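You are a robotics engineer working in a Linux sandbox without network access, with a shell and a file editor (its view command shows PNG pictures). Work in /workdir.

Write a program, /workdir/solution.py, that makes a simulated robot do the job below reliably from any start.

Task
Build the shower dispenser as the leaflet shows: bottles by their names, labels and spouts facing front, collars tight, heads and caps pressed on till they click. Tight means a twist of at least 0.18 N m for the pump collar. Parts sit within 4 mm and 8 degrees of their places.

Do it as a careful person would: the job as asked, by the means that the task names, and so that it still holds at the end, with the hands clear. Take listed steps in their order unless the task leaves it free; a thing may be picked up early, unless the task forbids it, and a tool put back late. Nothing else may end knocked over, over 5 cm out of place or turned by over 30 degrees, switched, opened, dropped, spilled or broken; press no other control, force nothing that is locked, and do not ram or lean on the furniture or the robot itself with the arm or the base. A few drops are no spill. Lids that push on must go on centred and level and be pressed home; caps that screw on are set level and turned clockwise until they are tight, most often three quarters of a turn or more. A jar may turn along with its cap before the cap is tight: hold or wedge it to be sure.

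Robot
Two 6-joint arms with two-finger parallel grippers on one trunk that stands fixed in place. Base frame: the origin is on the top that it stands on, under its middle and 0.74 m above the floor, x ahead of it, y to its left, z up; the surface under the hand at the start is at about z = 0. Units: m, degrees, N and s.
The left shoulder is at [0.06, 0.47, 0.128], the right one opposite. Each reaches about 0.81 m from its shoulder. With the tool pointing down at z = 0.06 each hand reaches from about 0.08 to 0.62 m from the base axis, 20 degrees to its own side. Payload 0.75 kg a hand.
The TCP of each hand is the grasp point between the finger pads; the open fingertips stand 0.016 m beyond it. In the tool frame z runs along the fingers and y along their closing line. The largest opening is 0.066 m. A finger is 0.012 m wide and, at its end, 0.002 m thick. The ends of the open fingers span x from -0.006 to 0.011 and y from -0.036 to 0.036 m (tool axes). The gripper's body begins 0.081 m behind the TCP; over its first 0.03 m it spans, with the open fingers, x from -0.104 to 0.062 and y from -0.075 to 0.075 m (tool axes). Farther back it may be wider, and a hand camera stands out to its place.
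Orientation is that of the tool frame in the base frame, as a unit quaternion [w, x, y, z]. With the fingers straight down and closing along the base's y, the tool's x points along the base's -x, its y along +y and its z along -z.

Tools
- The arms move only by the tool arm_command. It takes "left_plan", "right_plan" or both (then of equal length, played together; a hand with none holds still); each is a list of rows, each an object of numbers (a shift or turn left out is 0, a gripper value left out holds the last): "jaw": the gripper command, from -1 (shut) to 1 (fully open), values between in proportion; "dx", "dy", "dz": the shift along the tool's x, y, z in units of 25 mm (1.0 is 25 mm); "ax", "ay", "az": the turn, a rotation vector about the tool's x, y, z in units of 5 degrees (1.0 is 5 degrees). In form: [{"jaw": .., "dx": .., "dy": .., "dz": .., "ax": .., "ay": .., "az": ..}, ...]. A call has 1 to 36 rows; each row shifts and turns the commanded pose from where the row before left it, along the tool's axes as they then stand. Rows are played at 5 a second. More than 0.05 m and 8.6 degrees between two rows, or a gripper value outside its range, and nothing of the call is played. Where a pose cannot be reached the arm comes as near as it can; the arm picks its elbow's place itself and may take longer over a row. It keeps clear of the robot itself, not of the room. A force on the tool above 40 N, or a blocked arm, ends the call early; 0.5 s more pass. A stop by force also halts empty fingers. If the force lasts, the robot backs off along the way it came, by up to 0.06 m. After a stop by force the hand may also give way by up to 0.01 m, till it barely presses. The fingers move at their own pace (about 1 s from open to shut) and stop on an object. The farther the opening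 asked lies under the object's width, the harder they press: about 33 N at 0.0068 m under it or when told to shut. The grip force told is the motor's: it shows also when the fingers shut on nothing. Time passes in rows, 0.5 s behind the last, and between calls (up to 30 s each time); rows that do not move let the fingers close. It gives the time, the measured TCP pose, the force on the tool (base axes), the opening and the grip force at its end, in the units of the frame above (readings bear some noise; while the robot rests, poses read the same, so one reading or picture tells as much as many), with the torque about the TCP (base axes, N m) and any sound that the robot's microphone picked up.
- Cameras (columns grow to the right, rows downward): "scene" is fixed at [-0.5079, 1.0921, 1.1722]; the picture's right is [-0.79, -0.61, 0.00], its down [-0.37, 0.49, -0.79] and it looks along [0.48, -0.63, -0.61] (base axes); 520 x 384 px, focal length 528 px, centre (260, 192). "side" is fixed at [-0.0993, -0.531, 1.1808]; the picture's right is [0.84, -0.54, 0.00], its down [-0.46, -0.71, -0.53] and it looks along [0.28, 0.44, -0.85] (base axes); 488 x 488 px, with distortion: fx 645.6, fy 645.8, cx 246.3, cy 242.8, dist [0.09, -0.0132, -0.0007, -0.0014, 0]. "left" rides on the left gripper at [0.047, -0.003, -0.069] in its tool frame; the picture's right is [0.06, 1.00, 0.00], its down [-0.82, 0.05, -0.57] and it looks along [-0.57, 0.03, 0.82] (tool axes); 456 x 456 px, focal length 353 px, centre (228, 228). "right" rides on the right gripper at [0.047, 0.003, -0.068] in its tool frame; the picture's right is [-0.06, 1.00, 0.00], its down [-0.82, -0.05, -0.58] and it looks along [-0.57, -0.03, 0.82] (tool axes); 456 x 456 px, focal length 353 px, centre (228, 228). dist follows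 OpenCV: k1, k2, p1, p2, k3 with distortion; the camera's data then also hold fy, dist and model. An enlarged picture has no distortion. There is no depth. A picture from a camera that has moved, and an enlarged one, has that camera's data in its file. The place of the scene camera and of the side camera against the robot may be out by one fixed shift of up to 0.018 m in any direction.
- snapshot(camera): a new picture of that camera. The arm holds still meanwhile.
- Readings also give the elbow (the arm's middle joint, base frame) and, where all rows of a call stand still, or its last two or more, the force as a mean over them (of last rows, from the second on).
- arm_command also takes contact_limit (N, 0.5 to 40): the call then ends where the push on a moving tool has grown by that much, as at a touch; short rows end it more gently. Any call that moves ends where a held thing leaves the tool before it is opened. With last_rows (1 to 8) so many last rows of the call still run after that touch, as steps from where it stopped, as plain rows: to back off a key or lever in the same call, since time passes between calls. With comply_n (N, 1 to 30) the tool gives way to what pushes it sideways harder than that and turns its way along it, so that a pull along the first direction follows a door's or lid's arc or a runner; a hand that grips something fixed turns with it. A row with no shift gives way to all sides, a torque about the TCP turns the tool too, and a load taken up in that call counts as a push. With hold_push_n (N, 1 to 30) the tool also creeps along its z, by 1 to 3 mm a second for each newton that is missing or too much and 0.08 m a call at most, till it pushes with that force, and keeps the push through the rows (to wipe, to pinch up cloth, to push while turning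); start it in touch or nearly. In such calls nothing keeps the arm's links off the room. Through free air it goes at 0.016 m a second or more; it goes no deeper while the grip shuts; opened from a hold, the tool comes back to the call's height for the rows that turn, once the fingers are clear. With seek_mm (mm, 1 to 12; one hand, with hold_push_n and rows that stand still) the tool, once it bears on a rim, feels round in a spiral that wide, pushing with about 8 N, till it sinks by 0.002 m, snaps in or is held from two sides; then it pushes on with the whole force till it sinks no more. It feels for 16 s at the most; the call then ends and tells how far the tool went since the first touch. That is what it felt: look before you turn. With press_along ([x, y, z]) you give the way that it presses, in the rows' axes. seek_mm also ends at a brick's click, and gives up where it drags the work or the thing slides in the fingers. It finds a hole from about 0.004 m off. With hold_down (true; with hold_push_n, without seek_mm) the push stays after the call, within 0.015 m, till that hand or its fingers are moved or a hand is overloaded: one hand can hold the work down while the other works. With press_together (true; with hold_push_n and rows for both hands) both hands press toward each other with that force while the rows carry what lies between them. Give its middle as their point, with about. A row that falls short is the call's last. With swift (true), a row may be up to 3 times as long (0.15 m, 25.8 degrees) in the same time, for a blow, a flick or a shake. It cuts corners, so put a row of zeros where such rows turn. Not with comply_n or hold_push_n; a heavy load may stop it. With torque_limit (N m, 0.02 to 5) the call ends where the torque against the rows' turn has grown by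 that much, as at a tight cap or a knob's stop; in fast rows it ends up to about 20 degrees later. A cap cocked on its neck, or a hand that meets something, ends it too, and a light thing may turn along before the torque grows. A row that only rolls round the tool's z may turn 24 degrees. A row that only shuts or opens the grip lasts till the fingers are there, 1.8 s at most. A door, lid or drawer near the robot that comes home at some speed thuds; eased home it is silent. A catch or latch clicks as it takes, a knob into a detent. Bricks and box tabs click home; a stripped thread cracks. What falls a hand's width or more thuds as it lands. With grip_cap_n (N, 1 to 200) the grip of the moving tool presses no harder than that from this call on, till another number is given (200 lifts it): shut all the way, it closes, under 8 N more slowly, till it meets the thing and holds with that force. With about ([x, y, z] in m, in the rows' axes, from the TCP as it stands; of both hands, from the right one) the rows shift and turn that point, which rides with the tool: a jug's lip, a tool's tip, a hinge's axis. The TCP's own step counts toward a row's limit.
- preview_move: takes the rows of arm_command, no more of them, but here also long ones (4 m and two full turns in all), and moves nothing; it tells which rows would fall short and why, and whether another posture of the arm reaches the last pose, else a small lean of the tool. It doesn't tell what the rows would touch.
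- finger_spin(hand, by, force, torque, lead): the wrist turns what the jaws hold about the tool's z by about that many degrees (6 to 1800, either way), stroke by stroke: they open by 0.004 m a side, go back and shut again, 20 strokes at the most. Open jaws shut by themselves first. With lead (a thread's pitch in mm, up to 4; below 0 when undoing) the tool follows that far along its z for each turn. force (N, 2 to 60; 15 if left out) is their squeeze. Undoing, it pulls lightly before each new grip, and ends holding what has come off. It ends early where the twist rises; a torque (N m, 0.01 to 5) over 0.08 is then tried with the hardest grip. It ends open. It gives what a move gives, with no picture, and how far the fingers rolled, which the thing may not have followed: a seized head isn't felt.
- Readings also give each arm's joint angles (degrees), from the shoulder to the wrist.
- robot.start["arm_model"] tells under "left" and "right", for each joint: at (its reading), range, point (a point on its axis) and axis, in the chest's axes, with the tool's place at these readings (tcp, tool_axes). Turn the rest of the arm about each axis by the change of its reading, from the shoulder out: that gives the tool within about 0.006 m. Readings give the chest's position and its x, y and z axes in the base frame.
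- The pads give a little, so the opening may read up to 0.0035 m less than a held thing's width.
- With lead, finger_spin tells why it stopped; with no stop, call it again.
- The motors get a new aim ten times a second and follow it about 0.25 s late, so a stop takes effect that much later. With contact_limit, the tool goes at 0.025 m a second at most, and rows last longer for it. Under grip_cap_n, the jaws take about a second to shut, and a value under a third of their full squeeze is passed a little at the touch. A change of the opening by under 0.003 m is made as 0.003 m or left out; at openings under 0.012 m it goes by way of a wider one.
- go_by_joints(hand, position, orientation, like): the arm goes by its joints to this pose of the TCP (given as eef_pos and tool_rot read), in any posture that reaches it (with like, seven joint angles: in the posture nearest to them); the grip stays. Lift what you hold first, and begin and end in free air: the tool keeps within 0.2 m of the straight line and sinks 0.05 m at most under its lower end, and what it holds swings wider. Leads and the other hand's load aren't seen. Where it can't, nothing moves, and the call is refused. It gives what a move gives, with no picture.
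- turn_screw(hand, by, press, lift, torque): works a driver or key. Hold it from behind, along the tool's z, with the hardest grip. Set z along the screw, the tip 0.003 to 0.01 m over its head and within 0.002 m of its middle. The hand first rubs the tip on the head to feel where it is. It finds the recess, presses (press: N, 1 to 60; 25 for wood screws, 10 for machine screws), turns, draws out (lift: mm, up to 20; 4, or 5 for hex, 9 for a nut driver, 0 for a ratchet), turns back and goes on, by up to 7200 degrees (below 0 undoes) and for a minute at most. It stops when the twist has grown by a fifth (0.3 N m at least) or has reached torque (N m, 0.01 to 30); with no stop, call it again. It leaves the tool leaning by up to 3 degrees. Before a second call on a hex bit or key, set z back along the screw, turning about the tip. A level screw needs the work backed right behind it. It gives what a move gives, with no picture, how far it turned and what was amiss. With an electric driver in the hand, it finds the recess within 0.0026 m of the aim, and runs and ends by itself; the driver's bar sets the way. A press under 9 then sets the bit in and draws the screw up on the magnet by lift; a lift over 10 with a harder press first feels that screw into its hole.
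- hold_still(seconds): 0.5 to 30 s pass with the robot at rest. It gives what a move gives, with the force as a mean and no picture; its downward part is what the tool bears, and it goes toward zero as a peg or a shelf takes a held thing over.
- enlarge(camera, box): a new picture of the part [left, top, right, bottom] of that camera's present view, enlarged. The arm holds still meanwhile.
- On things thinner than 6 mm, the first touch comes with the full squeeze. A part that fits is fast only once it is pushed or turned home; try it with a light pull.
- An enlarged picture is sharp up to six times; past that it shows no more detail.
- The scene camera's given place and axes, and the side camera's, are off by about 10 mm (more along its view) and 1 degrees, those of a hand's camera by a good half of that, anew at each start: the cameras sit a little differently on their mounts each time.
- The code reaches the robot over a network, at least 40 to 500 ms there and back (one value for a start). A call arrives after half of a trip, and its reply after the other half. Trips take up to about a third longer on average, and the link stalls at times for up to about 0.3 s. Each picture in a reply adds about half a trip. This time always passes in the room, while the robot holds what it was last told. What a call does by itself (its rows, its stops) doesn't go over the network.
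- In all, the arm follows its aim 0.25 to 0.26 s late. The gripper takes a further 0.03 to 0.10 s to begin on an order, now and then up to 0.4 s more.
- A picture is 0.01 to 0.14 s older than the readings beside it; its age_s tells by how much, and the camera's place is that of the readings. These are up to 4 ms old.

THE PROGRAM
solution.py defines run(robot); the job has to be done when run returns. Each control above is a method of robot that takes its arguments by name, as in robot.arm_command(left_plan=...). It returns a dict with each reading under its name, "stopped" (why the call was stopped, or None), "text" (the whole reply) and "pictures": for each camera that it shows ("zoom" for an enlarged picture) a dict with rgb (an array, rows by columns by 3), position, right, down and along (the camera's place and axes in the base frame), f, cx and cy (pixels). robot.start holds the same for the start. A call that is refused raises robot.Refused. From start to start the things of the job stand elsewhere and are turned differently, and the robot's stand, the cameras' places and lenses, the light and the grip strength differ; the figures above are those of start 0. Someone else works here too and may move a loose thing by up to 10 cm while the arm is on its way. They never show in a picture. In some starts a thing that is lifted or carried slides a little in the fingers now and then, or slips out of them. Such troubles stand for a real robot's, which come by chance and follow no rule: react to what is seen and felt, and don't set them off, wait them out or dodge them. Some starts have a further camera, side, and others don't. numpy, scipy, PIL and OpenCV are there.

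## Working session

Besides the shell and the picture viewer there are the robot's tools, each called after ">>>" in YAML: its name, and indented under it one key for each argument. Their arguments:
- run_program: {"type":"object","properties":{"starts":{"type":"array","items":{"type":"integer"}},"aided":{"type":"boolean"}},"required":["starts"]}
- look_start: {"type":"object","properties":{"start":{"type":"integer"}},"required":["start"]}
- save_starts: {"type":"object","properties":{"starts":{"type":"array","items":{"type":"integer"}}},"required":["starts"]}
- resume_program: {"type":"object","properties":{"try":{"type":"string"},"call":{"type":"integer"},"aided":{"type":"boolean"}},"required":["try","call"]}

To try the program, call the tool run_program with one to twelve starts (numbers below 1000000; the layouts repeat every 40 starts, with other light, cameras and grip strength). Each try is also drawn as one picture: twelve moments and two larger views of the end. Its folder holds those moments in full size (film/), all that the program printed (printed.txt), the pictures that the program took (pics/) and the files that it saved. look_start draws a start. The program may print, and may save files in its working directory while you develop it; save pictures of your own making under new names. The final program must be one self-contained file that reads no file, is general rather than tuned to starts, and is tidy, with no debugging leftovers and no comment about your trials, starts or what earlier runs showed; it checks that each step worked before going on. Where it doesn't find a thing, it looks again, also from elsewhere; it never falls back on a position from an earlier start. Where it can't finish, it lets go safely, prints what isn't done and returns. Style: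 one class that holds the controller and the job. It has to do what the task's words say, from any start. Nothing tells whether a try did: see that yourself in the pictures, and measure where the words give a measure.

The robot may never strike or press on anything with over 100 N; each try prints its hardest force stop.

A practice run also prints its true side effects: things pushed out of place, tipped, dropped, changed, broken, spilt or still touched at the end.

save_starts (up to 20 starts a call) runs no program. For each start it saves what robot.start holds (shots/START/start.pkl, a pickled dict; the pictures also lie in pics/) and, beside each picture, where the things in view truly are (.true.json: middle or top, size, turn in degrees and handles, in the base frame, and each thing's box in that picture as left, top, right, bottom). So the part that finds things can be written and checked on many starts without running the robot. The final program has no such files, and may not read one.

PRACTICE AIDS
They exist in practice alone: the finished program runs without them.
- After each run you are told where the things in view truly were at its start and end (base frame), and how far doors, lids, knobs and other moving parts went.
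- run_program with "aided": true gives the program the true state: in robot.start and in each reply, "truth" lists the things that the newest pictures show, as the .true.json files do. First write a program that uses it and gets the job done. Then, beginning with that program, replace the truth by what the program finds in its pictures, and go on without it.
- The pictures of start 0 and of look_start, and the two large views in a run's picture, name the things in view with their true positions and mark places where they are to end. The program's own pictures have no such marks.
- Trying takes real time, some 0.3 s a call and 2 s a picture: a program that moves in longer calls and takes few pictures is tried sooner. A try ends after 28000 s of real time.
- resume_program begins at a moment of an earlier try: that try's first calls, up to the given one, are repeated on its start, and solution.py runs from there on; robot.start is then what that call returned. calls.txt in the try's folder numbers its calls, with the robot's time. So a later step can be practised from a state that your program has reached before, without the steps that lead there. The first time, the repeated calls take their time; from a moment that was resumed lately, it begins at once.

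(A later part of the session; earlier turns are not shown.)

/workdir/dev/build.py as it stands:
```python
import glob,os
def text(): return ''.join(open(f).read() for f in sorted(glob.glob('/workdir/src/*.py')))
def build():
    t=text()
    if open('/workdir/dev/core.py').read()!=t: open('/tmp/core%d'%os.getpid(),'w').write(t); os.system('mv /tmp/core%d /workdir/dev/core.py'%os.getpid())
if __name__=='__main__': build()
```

```bash
cd /workdir && ls && wc -l src/* && cat solution.py && cat dev/rig.py
```

```text
dev
pics
runs
shots
solution.py
src
src_032
start0
view
   10 src/00_head.py
  165 src/10_geometry.py
  137 src/20_shapes.py
   56 src/22_parts.py
   42 src/24_kinds.py
  219 src/30_vision.py
  177 src/32_search.py
   82 src/35_motion.py
  131 src/37_planning.py
  676 src/40_job.py
 1695 total
import sys; sys.path.insert(0,'/workdir/dev')
from rig import run
"""development harness: call counting, checkpoints, logging (log.txt), marked shots"""
import pickle, sys, os, glob, time, traceback
import build; build.build()
from core import *
import core
np.set_printoptions(precision=4,suppress=True,linewidth=220)
KIND={k.name:k for k in STEPS+[PUMP_RACK,LEAFLET_STAND]}
TRUE={'drip grid':DRIP_GRID,'lock bar':LOCK_BAR,'shampoo dispenser bottle':SHAMPOO,'conditioner dispenser bottle':CONDITIONER,'shower gel dispenser bottle':SHOWER_GEL,'lock cap':LOCK_CAP,'soap pump':SOAP_PUMP,'pump collar':PUMP_COLLAR,'pump head':PUMP_HEAD}
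TIPS_ONLY=True; START=int((os.getcwd().split('start')+['0'])[1].split('_')[0].split('/')[0] or 0)
LOG=[]; OUT=[sys.stdout]; JOB=[None]
def say(*a): print('#%d'%(JOB[0].robot.n if JOB[0] else 0),*a,file=OUT[0],flush=True)
def err(a,b): return np.r_[(a[:3,3]-b[:3,3])*1e3,untwist(a@inverse(b))[3:]*57.3].round(1)
def pos(P): return '(%.3f %.3f %.3f y%.0f t%.0f)'%(*P[:3,3],bearing(P[:,0]),tilt(P))
def mark(v,form,pose):
    if hasattr(v,'slim'): v.slim.setdefault('marks',[]).append((form,inverse(v.pose)@pose))
def spy(name,iv,iform,ipose):
    f=getattr(core,name)
    def g(*a,**k):
        r=f(*a,**k); who=sys._getframe(1).f_code.co_name
        if JOB[0] and hasattr(Builder,who):
            v=a[iv][0] if isinstance(a[iv],list) else a[iv]; form=getattr(a[iform],'form',a[iform]); mark(v,form,r.pose)
            say('  ',who,name,err(r.pose,a[ipose]),'q%.2f n%d'%(r.quality,r.count),'c%.2f'%r.cover if hasattr(r,'cover') else '')
        return r
    setattr(core,name,g)
_oh=core.overhang
def oh(*a):
    r=_oh(*a)
    if JOB[0] and abs(r)>.003: say('   OVERHANG %.3f'%r)
    return r
core.overhang=oh
spy('fit',0,1,2); spy('refit',0,1,2); spy('examine',0,1,2)
class Proxy:
    def __init__(s,robot,n=0): s.r=robot; s.n=n; s.start=robot.start; s.Refused=robot.Refused; s.truth=robot.start.get('truth')
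    def __getattr__(s,k):
        f=getattr(s.r,k)
        def g(**kw):
            r=f(**kw); s.n+=1
            if r.get('truth'): s.truth=r['truth']
            if r.get('pictures'): s.pic=list(r['pictures'].values())[0]
            if r.get('heard'): say('  HEARD',r['heard'],k)
            if r.get('stopped'): say('  STOP',r['stopped'][:110])
            if k=='arm_command' and 'short' in r['text']: say('  SHORT',[l for l in r['text'].split('\n') if 'short' in l][0][:200])
            return r
        return g
def slim(v):
    if not hasattr(v,'slim'): v.slim=dict(arm=v.arm.name,pic={**v.pic,'rgb':cv2.imencode('.jpg',np.ascontiguousarray(v.pic['rgb'][...,::-1]),[1,97,cv2.IMWRITE_JPEG_SAMPLING_FACTOR,cv2.IMWRITE_JPEG_SAMPLING_FACTOR_444])[1]},opening=v.opening,truth=v.truth,n=v.n)
    return v.slim
def fat(job,d):
    pic=dict(d['pic'])
    if pic['rgb'].ndim<3: pic['rgb']=cv2.imdecode(pic['rgb'],1)[...,::-1]
    v=make_view([a for a in job.arms if a.name==d['arm']][0],pic,d['opening']); v.pic=pic; v.truth=d['truth']; v.n=d['n']; v.slim=d; return v
class Rig(Builder):
    def __init__(s,robot):
        super().__init__(Proxy(robot)); s.shots=[]; JOB[0]=s
    def note(s,r):
        super().note(r); LOG.append(dict(call=s.robot.n,t=r['time'],**{a.name:dict(q=a.q,c=a.command,b=a.bias,T=s.tool(a)[:3,3],w=a.opening,F=r[a.name+'_ft_force']+r[a.name+'_ft_torque']) for a in s.arms}))
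    def look(s,arm):
        v=super().look(arm); v.pic=s.robot.pic; v.truth=s.robot.truth; v.n=s.robot.n; s.shots.append(slim(v)); return v
    def prepare(s):
        super().prepare(); say('base',pos(s.base),*[calibrate(a,s.base).round(1) for a in s.arms]); s.save('cal',True)
    def take_stock(s):
        super().take_stock(); say('stock',*[p.kind.name[-6:]+('LOST' if p.lost else pos(p.pose)) for p in s.parts])
    def install(s,kind,seat):
        say('INSTALL',kind.name,'%.2f'%seat[1,3],'t%.0f'%s.reading['time']); s.save('%d'%s.robot.n); super().install(kind,seat)
    def fix(s,part,seat):
        try: super().fix(part,seat)
        except RuntimeError as e: say(' TROUBLE',e); raise
    def find_base(s,arm):
        say(' SEARCH base'); super().find_base(arm); say(' found',pos(s.base))
    def search(s,part):
        say(' SEARCH',part.kind.name); s.save('%d'%s.robot.n); super().search(part); say(' found',pos(part.pose))
    def plan(s,part,goal):
        r=super().plan(part,goal); h=r[0]; say(' plan',h.arm.name,h.heading,h.lean,'%.2f'%h.cost,h.q.round().astype(int),'' if r[2] is goal else 'RELAY '+pos(r[2])); return r
    def check_grip(s,arm,v):
        p=arm.held; o=p.in_hand; super().check_grip(arm,v); T=s.tool(arm); mark(v,p.kind.form,T@p.in_hand); c=at(z=p.kind.tip+.005); e=err(p.in_hand@c,o@c)
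        say('   grip',e,'q%.2f'%best_fit(v,p.kind.form,[],T@p.in_hand,(1e-4,)*3+(.1,)*3).quality,'w%.4f'%arm.opening,'SLID'*int(abs(e).max()>3))
    def lower(s,arm,goal,top,bottom):
        e=err(s.tool(arm),goal); h=super().lower(arm,goal,top,bottom); say('   lower',e[:3],'->',err(s.tool(arm),goal),'BLOCKED'*int(h>bottom+.003)); return h
    def push(s,arm,home,hardest):
        if arm.held and START%2==0 and TIPS_ONLY: return False
        n=s.robot.n; r=super().push(arm,home,hardest); say('   push','grip' if arm.held else 'tips',s.robot.n-n,err(s.tool(arm),home),s.reading[arm.name+'_ft_force'],r); return r
    def spin(s,arm,*a,**k):
        t=super().spin(arm,*a,**k); s.tw.append('%.0f:%.2f'%(arm.q[5],t)); return t
    def stroke(s,arm):
        s.tw=[]; r=super().stroke(arm); say('   stroke',*s.tw,'w%.4f'%arm.opening,r); return r
    def save(s,name,views=False):
        d={k:v for k,v in s.__dict__.items() if k not in('robot','views','shots')}; d['views']=[slim(v) for v in s.views if views]; d['n']=s.robot.n
        d['reading']={k:v for k,v in s.reading.items() if k!='pictures'}; pickle.dump(d,open(name+'.ck','wb'))
    def dump(s): pickle.dump(LOG,open('log.pkl','wb')); pickle.dump(s.shots,open('shots.pkl','wb')); s.save('end')
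def load(f,robot=None):
    d=pickle.load(open(f,'rb')); s=Rig.__new__(Rig); s.__dict__.update(d); s.shots=[]; s.views=[fat(s,v) for v in d['views']]
    s.fixtures=[(MAST,np.eye(4))]+[(ARM_FOOT,at(*a.shoulder[:2])) for a in s.arms]
    for p in s.parts:
        p.kind=KIND[p.kind.name]
        if p.seat is not None: p.seat=min(p.kind.seats,key=lambda x:apart(x,p.seat))
    if robot: s.robot=Proxy(robot,d['n']); JOB[0]=s
    return s
def verdict(T):
    """worst deviations from the finished dispenser (relative to the bar)"""
    if not T: return ''
    T=[t for t in T if t['name'] in TRUE]; bar=[t for t in T if t['name']=='lock bar']
    if not bar: return 'no bar'
    y0=(bar[0]['yaw']+180)%180-90; B=at(*bar[0]['centre'][:2],0,y0); bad=[]; worst=[0,0]
    for t in T:
        k=TRUE[t['name']]; c=k.form.bounds.mean(0); d=min(norm(apply(B@x,c)-t['centre']) for x in k.seats)*1e3
        a=max(abs((t['yaw']+90-y0+k.period/2)%k.period-k.period/2)*(k.period>90),t['tilt']); worst=np.maximum(worst,[d,a])
        if d>3.5 or a>6: bad.append('%s %.0fmm %.0fdeg'%(k.name,d,a))
    return '%d seen, worst %.1f mm %.0f deg; '%(len(T),*worst)+('OK' if not bad else 'BAD(%d) '%len(bad)+', '.join(bad[:3]))
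def rundir(r): return glob.glob('/workdir/runs/'+r+'*')[0] if '_' not in r else '/workdir/runs/'+r.replace('_','_start')
def run(robot,ck=None):
    OUT[0]=open('log.txt','w'); t0=time.time(); j=load(rundir(ck[0])+'/%s.ck'%ck[1],robot) if ck else Rig(robot)
    try: j.build(); say('DONE'); print('DONE')
    except RuntimeError as e: say('FAILED',e); print('FAILED',e)
    except Exception: say('CRASH',traceback.format_exc()); print('CRASH')
    finally: j.robot.snapshot(camera='scene'); say('VERDICT',verdict(j.robot.truth)); print(verdict(j.robot.truth)); j.dump(); say('real %.0f cpu %.0f'%(time.time()-t0,time.process_time()))
def draw(v,sh,M,z=2,im=None,col=(0,255,0),others=(),gamma=1):
    if im is None: im=cv2.resize((255*(v.pic['rgb'][...,::-1]/255.)**gamma).astype(np.uint8),None,fx=z,fy=z,interpolation=cv2.INTER_CUBIC)
    if sh is not None:
        for p in visible_edges(v,sh,M,others).where: cv2.circle(im,tuple(np.round(((p+.5)*z-.5)*16).astype(int).tolist()),14,col,-1,cv2.LINE_AA,4)
    return im
def sheet(ims,cols,f='/workdir/view/a.png'):
    ims=list(ims)
    while len(ims)%cols: ims.append(0*ims[0])
    cv2.imwrite(f,np.vstack([np.hstack(ims[i:i+cols]) for i in range(0,len(ims),cols)]))
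def sub(f,*pairs):
    f=glob.glob('/workdir/src/'+f+'*')[0]; s=open(f).read()
    for a,b in zip(pairs[::2],pairs[1::2]):
        assert s.count(a)==1,(s.count(a),a); s=s.replace(a,b)
    open(f,'w').write(s)
```

```bash
cd /workdir && cat src/40_job.py
```

```text
# --------------------------------------------------------------------- job

THREAD_PITCH, TIGHT = 0.003, 0.26  # m per turn; N m over the twist of free running
NUDGES = [(0, 0), (0, 0), (0.0015, 0), (-0.0015, 0), (0, 0.0015), (0, -0.0015)]


class Builder:
    """Drives the arms and builds the dispenser. A step that fails raises RuntimeError."""

    def __init__(self, robot):
        self.robot = robot
        self.reading = robot.start
        self.arms = [make_arm(name, robot.start) for name in ("left", "right")]
        self.fixtures = [(MAST, np.eye(4))] + [(ARM_FOOT, at(*arm.shoulder[:2])) for arm in self.arms]
        self.base = np.eye(4)
        self.views, self.parts, self.sounds = [], [], []

    # -- moving

    def send(self, arm, rows, may_stop=False, **options):
        """Play rows; tells whether they ran to their end."""
        for first in range(0, len(rows), 36):
            plan = {arm.name + "_plan": rows[first:first + 36]}
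            self.note(self.robot.arm_command(**plan, **options))
            stopped = self.reading["stopped"]
            if stopped:
                arm.command = arm.q
            if arm.held and (arm.opening < arm.held.kind.width - 0.005 or "left the tool" in (stopped or "")):
                part, arm.held = arm.held, None
                part.pose, part.lost = self.tool(arm) @ part.in_hand, True
                raise RuntimeError(f"the {part.kind.name} slipped out of the fingers")
            if stopped and not may_stop:
                raise RuntimeError(stopped)
            if stopped:
                return False
        return True

    def note(self, reading):
        self.reading = reading
        if reading.get("heard"):
            self.sounds.append(str(reading["heard"]))
        for arm in self.arms:
            arm.q = backward(at(*-arm.shoulder) @ read_pose(reading, arm.name))
            arm.opening = reading[arm.name + "_gripper_width"]

    def clicked(self, since):
        """Whether something has snapped home, and not come off again, after so many sounds."""
        sounds = " ".join(self.sounds[since:])
        return max(sounds.rfind("snap"), sounds.rfind("click")) > sounds.rfind("pop")

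    def tool(self, arm):
        return tool_pose(arm, arm.q)

    def follow(self, arm, way, speed=0.17, ending=REST, learn=0.7, **options):
        """Move through postures; what is missed at the end corrects the commands that follow."""
        rows, last = [], arm.q
        for q in paced([arm.q, *way], speed):
            moved = abs(q - last) > JITTER
            arm.direction = np.where(moved, np.sign(q - last), arm.direction)
            last = np.where(moved, q, last)
            command = q + arm.bias + lead(q, arm.direction)
            rows += short_rows(arm.command, command)
            arm.command = command
        done = self.send(arm, rows + ending, **options)
        if done:
            arm.bias = (arm.bias + learn * (way[-1] - arm.q).clip(-1.5, 1.5)).clip(-4, 4)
        return done

    def glide(self, arm, pose, speed=0.06, **options):
        return self.follow(arm, straight(arm, self.tool(arm), pose), speed, SHIVER + REST, **options)

    def settle(self, arm, pose, tolerance=0.0006):
        for _ in range(4):
            self.glide(arm, pose)
            if norm((self.tool(arm) - pose)[:3, 3] * [1, 1, 0.4]) < tolerance:
                break

    def travel(self, arm, q):
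        self.make_room(arm)
        arm.parked = False
        self.follow(arm, route(arm, q, self.obstacles()))

    def make_room(self, arm):
        self.park(self.arms[arm is self.arms[0]])

    def park(self, arm):
        """Take an arm out of the way; it ends on a pose given outright, from which later rows count."""
        if not arm.parked:
            q = outlook(arm, 15, 0.2, 0.28)
            self.follow(arm, route(arm, q, self.obstacles()))
            pose = at(*arm.shoulder) @ forward(q)
            quaternion = np.roll(Rotation.from_matrix(pose[:3, :3]).as_quat(), 1)
            self.note(self.robot.go_by_joints(hand=arm.name, position=pose[:3, 3].tolist(),
                                              orientation=quaternion.tolist()))
            arm.command, arm.bias, arm.parked = q, np.zeros(6), True

    def set_jaw(self, arm, opening, force=200):
        self.send(arm, [{"jaw": float(np.clip(2 * opening / OPEN - 1, -1, 1))}], grip_cap_n=force)

    def nearer_arm(self, pose):
        return min(self.arms, key=lambda arm: norm(pose[:2, 3] - arm.shoulder[:2]))

    # -- looking

    def obstacles(self, *without):
        hidden_parts = [arm.held for arm in self.arms] + list(without)
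        return self.fixtures + [(BASE, self.base)] + [
            (part.kind.form, part.pose) for part in self.parts
            if not part.lost and not any(part is other for other in hidden_parts)]

    def seated(self):
        return [part for part in self.parts if part.seat is not None]

    def assembly(self):
        return joined([(BASE, np.zeros(3))] + [(part.kind.form, part.seat[:3, 3]) for part in self.seated()])

    def look(self, arm):
        picture = self.robot.snapshot(camera=arm.name)["pictures"][arm.name]
        return make_view(arm, picture, arm.opening)

    def look_from(self, arm, postures):
        """Views from postures that lie high over everything."""
        views = []
        for q in postures:
            if q is not None:
                if views or not self.parts:
                    self.follow(arm, [q])
                else:
                    self.travel(arm, q)
                views.append(self.look(arm))
        return views

    def survey(self, arm):
        """Look over the arm's side of the table, and learn the arm's errors from the base."""
        arm.parked = False
        views = self.look_from(arm, [outlook(arm, inward, 0.17, 0.3, -8) for inward in (-12, 25, 62, 100)]
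                               + [outlook(arm, inward, 0.33, 0.3) for inward in (85, 65)])
        arm.sightings = [sight_fingers(arm, views)]
        calibrate(arm, self.base)
        guess, view = spot_base([place_view(view) for view in views[-2:]])
        if arm is self.arms[0]:
            self.base = guess
        target = guess[:3, 3] + [-0.02, 0, 0.02]
        close = self.look_from(arm, [
            gaze(arm, target, arm.side * roll, lean, distance, 0.2)
            for roll, lean, distance in ((150, 20, 0.33), (80, 10, 0.33), (0, 0, 0.31),
                                         (0, 25, 0.4), (-80, 10, 0.33), (-155, 35, 0.36))])
        for rough, batch in ((True, [view] + close), (False, views + close)):
            fits = [sight_base(view, spot_base([view])[0] if rough else self.base, rough) for view in batch]
            arm.sightings[1:] = [sighting(view.q, view, found) for view, found in zip(batch, fits)
                                 if found.quality > 0.55 and found.count > 130]
            calibrate(arm, self.base)
            if arm is self.arms[0]:
                self.base = at(*-arm.error[STAND][:2]) @ self.base
            calibrate(arm, self.base)
            for view in views + close:
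                place_view(view)
        self.views += views + close
        self.views += self.look_from(arm, [outlook(arm, inward, 0.31, 0.3) for inward in (42, 20, -2)])
        self.park(arm)

    def prepare(self):
        for arm in self.arms:
            self.park(arm)
        for arm in self.arms:
            self.survey(arm)
        shift = np.mean([arm.error[STAND] for arm in self.arms], 0) * [1, 1, 0]
        self.base = at(*-shift) @ self.base
        for arm in self.arms:
            calibrate(arm, self.base)
        for view in self.views:
            place_view(view)

    def scan(self):
        """Fresh views of the whole table, from other places than the survey's."""
        return [view for arm in self.arms for view in self.look_from(
            arm, [outlook(arm, inward, 0.2, 0.3) for inward in (-20, 10, 45, 80, 105)]
            + [outlook(arm, inward, 0.42, 0.28, 10) for inward in (75, 55, 35, 15)])]

    def look_around(self, arm, pose, rolls=(-70, 0, 70)):
        target = pose[:3, 3] * [1, 1, 0]
        return self.look_from(arm, [gaze(arm, target, roll, 0, 0.38, 0.22, 22) for roll in rolls])

    def take_stock(self):
        """Find everything on the table, the large things first."""
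        for kind in (LEAFLET_STAND, PUMP_RACK, SHOWER_GEL, SHAMPOO, CONDITIONER, LOCK_BAR, DRIP_GRID,
                     PUMP_COLLAR, PUMP_HEAD, LOCK_CAP):
            count = len(kind.seats) or 1
            poses = find(self.views, kind, self.obstacles(), count)
            if len(poses) < count:
                self.views = self.scan()
                poses += find(self.views, kind, self.obstacles() + [(kind.form, pose) for pose in poses],
                              count - len(poses))
            for pose in poses + [None] * (count - len(poses)):
                self.parts.append(make_part(kind, pose))
            if kind is PUMP_RACK:
                rack = self.parts[-1]
                self.parts += [make_part(SOAP_PUMP, None if rack.lost else rack.pose @ hole, rack, hole)
                               for hole in RACK_HOLES]
        for part in self.parts:
            if part.kind.form is BOTTLE and not part.lost:
                self.read_label(part, self.views)

    def read_label(self, part, views):
        """Turn a bottle's pose so that its front is the side with the label."""
        arm, views, tried = self.nearer_arm(part.pose), list(views), []
        target = apply(part.pose, (0, 0, 0.045))
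        rolls = [wrap(bearing((part.pose @ side)[:, 0]) - bearing(target - arm.shoulder)) for side in SIDES]
        while True:
            marks = label_marks(views, part.pose, self.obstacles(part))
            if marks.max() > 0.5 or (marks.max() >= 0 and (marks < -0.25).sum() == 3):
                break
            untried = [(aside, side) for aside in (0, 35, -35) for side in np.argsort(np.abs(rolls))
                       if (aside, side) not in tried and (marks[side] >= -0.25 or marks.max() < 0)]
            if not untried:
                break
            aside, side = untried[0]
            tried.append(untried[0])
            roll = np.clip(wrap(rolls[side] + aside), -160, 160)
            views += self.look_from(arm, [gaze(arm, target, roll, 0, 0.24, 0.18, 30)])
        part.pose = part.pose @ SIDES[marks.argmax()]

    def search(self, part):
        """Find a thing that is not where it was: first near there, then anywhere."""
        thing = part.rack or part
        pumps = [other for other in self.parts if other.rack is thing]
        others, poses = self.obstacles(thing, *pumps), []
        if thing.pose is not None:
            views = self.look_around(self.nearer_arm(thing.pose), thing.pose)
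            region = np.clip(thing.pose[:2, 3] + [[-0.28], [0.28]], *TABLE)
            poses = views and find(views, thing.kind, others, 1, region)
        if not poses:
            views = self.scan()
            poses = find(views, thing.kind, others)
        if not poses:
            raise RuntimeError(f"the {thing.kind.name} is not to be seen")
        if pumps and thing.pose is not None and poses[0][:3, 0] @ thing.pose[:3, 0] < 0:
            poses[0] = poses[0] @ turn(2, 180)
        part.vouched = thing.pose is not None and apart(poses[0], thing.pose) < 0.004
        thing.pose, thing.lost = poses[0], False
        for pump in pumps:
            pump.pose, pump.lost = thing.pose @ pump.hole, False
        if thing.kind.form is BOTTLE:
            self.read_label(thing, views)

    def move_base(self, pose):
        self.base = at(*pose[:2, 3], 0, bearing(pose[:, 0]))
        for part in self.seated():
            part.pose = self.base @ part.seat

    def beside_base(self, arm):
        """All that may hide the dispenser from an arm's camera."""
        others = [item for item in self.obstacles(*self.seated()) if item[0] is not BASE]
        return others + ([(arm.held.kind.form, self.tool(arm) @ arm.held.in_hand)] if arm.held else [])

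    def sight_dispenser(self, arm, view):
        """The base's pose as a view has it, or None if the view does not show it near its place."""
        form, others = self.assembly(), self.beside_base(arm)
        found = fit([view], form, self.base, (0.0015, 0.0015, 0.0007, 0.15, 0.15, 0.5), (8, 6, 4, 3, 3), others)
        if found.quality < 0.6:
            wider = refit(view, form, self.base, (0.006, 0.006, 0.0007, 0.15, 0.15, 3), others)
            agreed = apart(wider.pose, found.pose) < 0.003
            found = found if agreed else wider
            if found.quality < (0.38 if agreed else 0.55):
                return None
        if found.count > 150:
            self.move_base(found.pose)
        return found.pose

    def way_is_free(self, arm, shift):
        way = [motor_angles(arm, at(*shift * t) @ self.tool(arm)) for t in np.linspace(0.2, 1, 5)]
        return within_reach(way[-1]) and gaps_along(arm, way, self.obstacles()).min() > 0.008

    def track_base(self, arm, view):
        """The base's pose from over a seat; the hand moves aside if it sees too little."""
        form, others, tool = self.assembly(), self.beside_base(arm), self.tool(arm)
        shifts = [turn(2, yaw)[:2, 0] * length for length in (0, 0.035, 0.07) for yaw in range(0, 360, 45)]
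        shift = max((shift for shift in shifts if not shift.any() or self.way_is_free(arm, shift)),
                    key=lambda shift: min(160, len(visible_edges(view, form, at(*-shift) @ self.base,
                                                                 others).points)))
        if shift.any():
            self.glide(arm, at(*shift) @ tool)
            view = self.look(arm)
        return self.sight_dispenser(arm, view)

    def find_base(self, arm):
        """Look for the base from high up, after it has been moved."""
        form, found = self.assembly(), []
        for roll, lean in ((0, 10), (70, 10), (-70, 10), (0, 30)):
            q = gaze(arm, apply(self.base, (-0.02, 0, 0.04)), roll, lean, 0.38, 0.3, 18)
            for view in self.look_from(arm, [q]):
                others = self.beside_base(arm)
                starts = slide(view, form, [at(x, y) @ self.base @ turn(2, yaw) for yaw in range(-36, 37, 3)
                                            for x in (-0.08, 0, 0.08) for y in (-0.08, 0, 0.08)],
                               np.eye(3)[:2], 0.04, others)
                found += [best_fit(view, form, [], start, (0.003, 0.003, 0.0007, 0.15, 0.15, 2), others)
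                          for start in starts[:4]]
            best = max(found, key=lambda match: (match.quality - 0.4) * match.count, default=None)
            if best and best.quality > 0.5 and best.count > 150:
                return self.move_base(best.pose)
        raise RuntimeError("the base is not to be seen")

    def check_grip(self, arm, view):
        """See how the held part sits in the fingers; it may have slid or swung."""
        part, tool = arm.held, self.tool(arm)
< truncated lines 308-371 >
...and apart(part.pose, before) < 0.008

    def take(self, part, hold):
        """Grip a part and lift it. Tells whether it was still where the hold was planned for."""
        arm, kind = hold.arm, part.kind
        grip = grasp(kind, hold.heading, hold.lean)
        clear = kind.form.bounds[1, 2] - kind.tip
        self.set_jaw(arm, OPEN)
        self.travel(arm, motor_angles(arm, part.pose @ grip @ at(z=-max(0.05, clear + 0.015))))
        for slack, back in ((0.004, min(clear, 0.03) + 0.006), (0.0015, 0.006)):
            if not self.still_there(self.look(arm), part, slack):
                return False
            if back < 0.01:
                self.set_jaw(arm, kind.width + JAW_ROOM)
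            self.glide(arm, part.pose @ grip @ at(z=-back))
        if norm((self.tool(arm) - part.pose @ grip)[:3, 3]) > 0.012:
            raise RuntimeError(f"the fingers met something over the {kind.name}")
        self.settle(arm, part.pose @ grip, 0.0008)
        self.set_jaw(arm, kind.width - 0.01)
        view = self.look(arm)
        if not -0.004 < arm.opening - kind.width < 0.002 or (
                not part.vouched and abs(overhang(view, kind, part.pose, self.obstacles(part))) > 0.009):
            part.lost = True
            raise RuntimeError(f"the fingers did not close on the middle of the {kind.name}")
        missed = untwist(inverse(self.tool(arm)) @ part.pose @ grip) * [1, 0, 1, 0, 1, 0]
        part.in_hand, part.rack, part.vouched, arm.held = twist(missed) @ inverse(grip), None, False, part
        self.check_grip(arm, view)
        for height in (0.008, kind.entry + 0.018):
            self.glide(arm, at(z=height) @ part.pose @ grip)
        return True

    def lower(self, arm, goal, top, bottom):
        """Lower the tool toward a pose in small steps; tells how high over it the tool came to rest."""
        aim = height = top
        while aim > bottom - 0.004 and height > bottom + 0.0003:
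            aim -= 0.003 if aim - bottom < 0.035 else 0.006
            self.glide(arm, at(z=aim) @ goal, learn=0)
            before, height = height, self.tool(arm)[2, 3] - goal[2, 3]
            if height - aim > 0.0045 and before - height < 0.0012:
                break
        return height

    def let_go(self, arm, width):
        arm.held = None
        self.follow(arm, [arm.q], learn=0)
        self.set_jaw(arm, width + 0.01)
        self.glide(arm, self.tool(arm) @ at(z=-0.055))
        self.set_jaw(arm, OPEN)

    def put_down(self, arm, pose):
        """Stand the held part on the table, or hang a pump back in its rack."""
        part = arm.held
        top = 0.008 + FLANGE * (part.kind is SOAP_PUMP)
        self.travel(arm, motor_angles(arm, at(z=top + 0.02) @ pose @ inverse(part.in_hand)))
        self.check_grip(arm, self.look(arm))
        self.settle(arm, at(z=top) @ pose @ inverse(part.in_hand), 0.001)
        self.lower(arm, pose @ inverse(part.in_hand), top, 0)
        part.pose = pose
        self.let_go(arm, part.kind.width)

    def aim(self, arm, seat, base):
        """The tool's pose that has the held part in its seat, from a fresh look at both."""
        part, view = arm.held, self.look(arm)
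        self.check_grip(arm, view)
        if part.kind.clicks:
            mouth = detail(self.assembly(), seat[:3, 3] + [0, 0, part.kind.entry], 0.032)
            found = refit(view, mouth, base, (0.001, 0.001, 0.0003, 0, 0, 0), self.beside_base(arm))
            if found.quality > 0.5 and found.count > 12:
                base = found.pose
        return base @ seat @ inverse(part.in_hand)

    def insert(self, arm, seat):
        """Bring the held part down into a seat, as far as it goes without force."""
        part, kind = arm.held, arm.held.kind
        for searched in (False, True):
            self.travel(arm, motor_angles(arm, at(z=kind.lift) @ self.base @ seat @ inverse(part.in_hand)))
            view = self.look(arm)
            self.check_grip(arm, view)
            base = self.track_base(arm, view)
            if base is not None or searched:
                break
            self.find_base(arm)
        base = self.base if base is None else base
        goal = base @ seat @ inverse(part.in_hand)
        self.glide(arm, at(z=kind.lift) @ goal)
        for nudge in NUDGES:
            self.glide(arm, at(z=kind.entry + 0.014) @ goal)
            goal = at(*nudge) @ self.aim(arm, seat, base)
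            self.glide(arm, at(z=kind.entry + 0.009) @ goal)
            self.settle(arm, at(z=kind.entry + 0.005) @ goal)
            if self.lower(arm, goal, kind.entry + 0.005, kind.rest) < kind.rest + 0.003:
                return goal
        raise RuntimeError(f"the {kind.name} does not go into its seat")

    def push(self, arm, home, hardest):
        """Push straight down, harder and harder, toward a pose; tells whether something clicked."""
        since, drift = len(self.sounds), np.zeros(2)
        touch = at(z=self.tool(arm)[2, 3] - home[2, 3]) @ home
        for force in range(6, hardest + 1, 3):
            q = motor_angles(arm, at(*-drift) @ touch)
            q = q - np.degrees(jacobian(arm, q, PADS)[2]) * force / STIFFNESS
            went = self.follow(arm, [q], 0.03, learn=0, may_stop=True)
            if self.clicked(since) or not went or self.tool(arm)[2, 3] < home[2, 3] - 0.003:
                break
            drift = (drift + 0.7 * (self.tool(arm) - touch)[:2, 3]).clip(-0.006, 0.006)
        return self.clicked(since)

    def press(self, part):
        """Press a cap or a head home with the tips of the shut fingers."""
        arm, kind, since = self.nearer_arm(part.pose), part.kind, len(self.sounds)
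        top = (0, 0, kind.form.bounds[1, 2])
        self.set_jaw(arm, OPEN)
        self.travel(arm, motor_angles(arm, at(z=0.03) @ poke(arm, apply(part.pose, top))))
        found = refit(self.look(arm), kind.form, part.pose @ at(z=kind.rest),
                      (0.002, 0.002, 0.001, 2, 2, 3 * (kind.period > 90)), self.obstacles(part))
        if found.quality < 0.35:
            part.seat, part.lost = None, True
            raise RuntimeError(f"the {kind.name} is no longer on its seat")
        home = poke(arm, np.r_[apply(found.pose, top)[:2], apply(part.pose, top)[2]])
        self.set_jaw(arm, 0, 10)
        self.glide(arm, at(z=kind.rest + 0.011) @ home)
        self.settle(arm, at(z=kind.rest + 0.006) @ home)
        self.lower(arm, home, kind.rest + 0.006, 0)
        part.fast = self.clicked(since) or self.push(arm, home, 54)
        self.follow(arm, [arm.q], learn=0)
        self.glide(arm, at(z=0.035) @ home)
        self.set_jaw(arm, OPEN)
        if not part.fast:
            raise RuntimeError(f"the {kind.name} did not click")

    def spin(self, arm, degrees, step, **options):
        """Turn the wrist clockwise, following the thread; tells the twist at the end."""
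        count = max(1, round(degrees / step))
        for _ in range(count):
            arm.command = backward(forward(arm.command) @ at(z=THREAD_PITCH * step / 360, yaw=step))
        rows = [{"az": step / 5, "dz": THREAD_PITCH * step / 360 / 0.025}] * count
        self.send(arm, rows, may_stop=True, **options)
        return -self.tool(arm)[:3, 2] @ self.reading[arm.name + "_ft_torque"]

    def stroke(self, arm):
        """Turn the gripped collar as far as the wrist goes; tells whether it became tight."""
        running = [min(self.spin(arm, 2, 1), 0.1)]
        while arm.q[5] < 130 and arm.opening > PUMP_COLLAR.width - 0.004:
            twist_now = self.spin(arm, min(135 - arm.q[5], 72), 4, torque_limit=0.11)
            if self.reading["stopped"] or twist_now > np.median(running) + 0.08:
                self.set_jaw(arm, 0)
                for _ in range(12):
                    if self.spin(arm, 2, 1) > np.median(running) + TIGHT:
                        return True
                return False
            running.append(twist_now)
        return False

    def tighten(self, part):
        """Screw a collar down, stroke by stroke, with the hand upright on its axis."""
        arm = self.nearer_arm(part.pose)
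        centre = apply(part.pose, (0, 0, PUMP_COLLAR.rest))

        def posture(height):
            pose = hand_pose(centre + [0, 0, FINGER_TIP[0, 2] + height], bearing(centre - arm.shoulder))
            return np.r_[motor_angles(arm, pose)[:5], -155]

        self.travel(arm, posture(0.04))
        for _ in range(10):
            self.set_jaw(arm, 0.041)
            self.follow(arm, [posture(0.014)], ending=SHIVER + REST)
            found = refit(self.look(arm), COLLAR, at(*centre), (0.0015, 0.0015, 0.0015, 1, 1, 0),
                          self.obstacles(part))
            if found.quality < 0.4:
                raise RuntimeError("the collar is not on its neck")
            centre = apply(found.pose, (0, 0, 0.016)) - [0, 0, 0.016]
            self.settle(arm, tool_pose(arm, posture(0.002)), 0.0008)
            self.set_jaw(arm, 0, 14)
            tight = self.stroke(arm)
            self.follow(arm, [arm.q], learn=0)
            self.set_jaw(arm, 0.041)
            self.glide(arm, self.tool(arm) @ at(z=-0.012))
            if tight:
                return self.let_go(arm, PUMP_COLLAR.width)
            centre[2] -= THREAD_PITCH * (arm.q[5] + 155) / 360
        raise RuntimeError("the collar does not get tight")

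    def sits(self, arm, part):
        """Whether a part is seen where it was put; if it is not, its pose is corrected or it counts as lost."""
        view, kind, socket = self.look(arm), part.kind, inverse(self.base) @ part.pose
        base = self.sight_dispenser(arm, view)
        part.pose = (self.base if base is None else base) @ socket
        others = self.obstacles(part)
        found = refit(view, kind.form, part.pose, (0.002, 0.002, 0.002, 2, 2, 5 * (kind.period > 90)), others)
        off = untwist(inverse(part.pose @ at(z=kind.tip)) @ found.pose @ at(z=kind.tip))
        beside = [item for item in others if item[0] is not BASE]
        part.lost = found.quality < 0.3 or abs(overhang(view, kind, found.pose, beside)) > 0.009
        if part.lost or norm(off[:3]) > 0.0045 or math.degrees(norm(off[3:])) > 7:
            part.pose = found.pose
            return False
        return True

    def bring(self, part, seat):
        """Take a part to its seat, by way of other places if need be."""
        kind = part.kind
        for _ in range(6):
            if part.lost:
                self.search(part)
            goal = self.base @ seat
            hold, turned, place = self.plan(part, goal)
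            arm, socket = hold.arm, inverse(self.base) @ place
            if not self.take(part, hold):
                continue
            if place is not goal and kind is not SOAP_PUMP:
                self.put_down(arm, place @ turned)
                continue
            since = len(self.sounds)
            home = self.insert(arm, socket @ turned)
            part.fast = kind.clicks and (self.clicked(since) or kind is PUMP_HEAD and self.push(arm, home, 30))
            part.pose = self.base @ socket @ at(z=0 if part.fast else kind.rest)
            self.let_go(arm, kind.width)
            if not self.sits(arm, part) and not part.fast:
                raise RuntimeError(f"the {kind.name} does not sit in its place")
            if place is goal:
                part.seat, part.pose, part.lost = seat, self.base @ seat, False
                return
        raise RuntimeError(f"the {kind.name} could not be taken")

    def free_hands(self):
        """After a mishap: back off, and stand down what is held."""
        for arm in self.arms:
            if arm.parked:
                continue
            part = arm.held
            if not part:
                self.set_jaw(arm, arm.opening + 0.008)
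            self.glide(arm, at(z=0.04 + (part.kind.entry if part else 0)) @ self.tool(arm), learn=0, may_stop=True)
            arm.bias, arm.command = np.zeros(6), arm.q + lead(arm.q, arm.direction)
            if part:
                places = free_spots([arm], part.kind, self.obstacles())
                if part.kind is SOAP_PUMP:
                    places = [part.home.pose @ part.hole]
                for pose in (place @ turn(2, yaw) for place in places for yaw in range(0, 360, 30)):
                    q = motor_angles(arm, pose @ inverse(part.in_hand))
                    if within_reach(q) and 60 < q[2] < 138 and clearances(
                            self.obstacles(), [arm_balls(arm, q, arm.opening + JAW_ROOM)])[0] > 0.001:
                        self.put_down(arm, pose)
                        break
                else:
                    raise RuntimeError(f"there is no room to put the {part.kind.name} down")

    def attempt(self, step, *arguments):
        for tries in range(5):
            try:
                if tries:
                    self.free_hands()
                return step(*arguments)
            except RuntimeError as trouble:
                if tries == 4:
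                    raise
                print("Trying again:", trouble)

    def in_seat(self, seat):
        return next((part for part in self.parts if part.seat is seat), None)

    def fix(self, part, seat):
        if part.seat is None:
            self.bring(part, seat)
        if part.kind is PUMP_COLLAR:
            self.tighten(part)
        elif part.kind.clicks and not part.fast:
            self.press(part)
        part.fast = True

    def install(self, kind, seat):
        loose = [part for part in self.parts if part.kind is kind and part.seat is None]
        part = min(loose, key=lambda part: np.inf if part.lost else apart(part.pose, self.base @ seat))
        self.attempt(self.fix, part, seat)

    def check_labels(self):
        """Look at the bottles from the front, and turn any that shows no label there."""
        arm, target = self.nearer_arm(self.base), apply(self.base, (-0.023, 0, 0.06))
        roll = wrap(bearing(self.base[:, 0]) - bearing(target - arm.shoulder))
        views = self.look_from(arm, [gaze(arm, target, roll, 0, 0.25, 0.2, 24)])
        for kind in BOTTLES:
            part = self.in_seat(kind.seats[0])
            if views and label_marks(views, part.pose, self.obstacles(part))[0] < -0.25:
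                self.read_label(part, views)
                if part.pose[:3, 0] @ self.base[:3, 0] < 0.7:
                    part.seat = None
                    self.install(kind, kind.seats[0])

    def build(self):
        if not self.parts:
            self.prepare()
            self.take_stock()
        for kind in STEPS:
            for seat in kind.seats:
                if self.in_seat(seat) is None:
                    if kind is LOCK_BAR:
                        self.check_labels()
                    self.install(kind, seat)
        for arm in self.arms:
            self.park(arm)


def run(robot):
    try:
        Builder(robot).build()
    except RuntimeError as trouble:
        print("Not done:", trouble)
```

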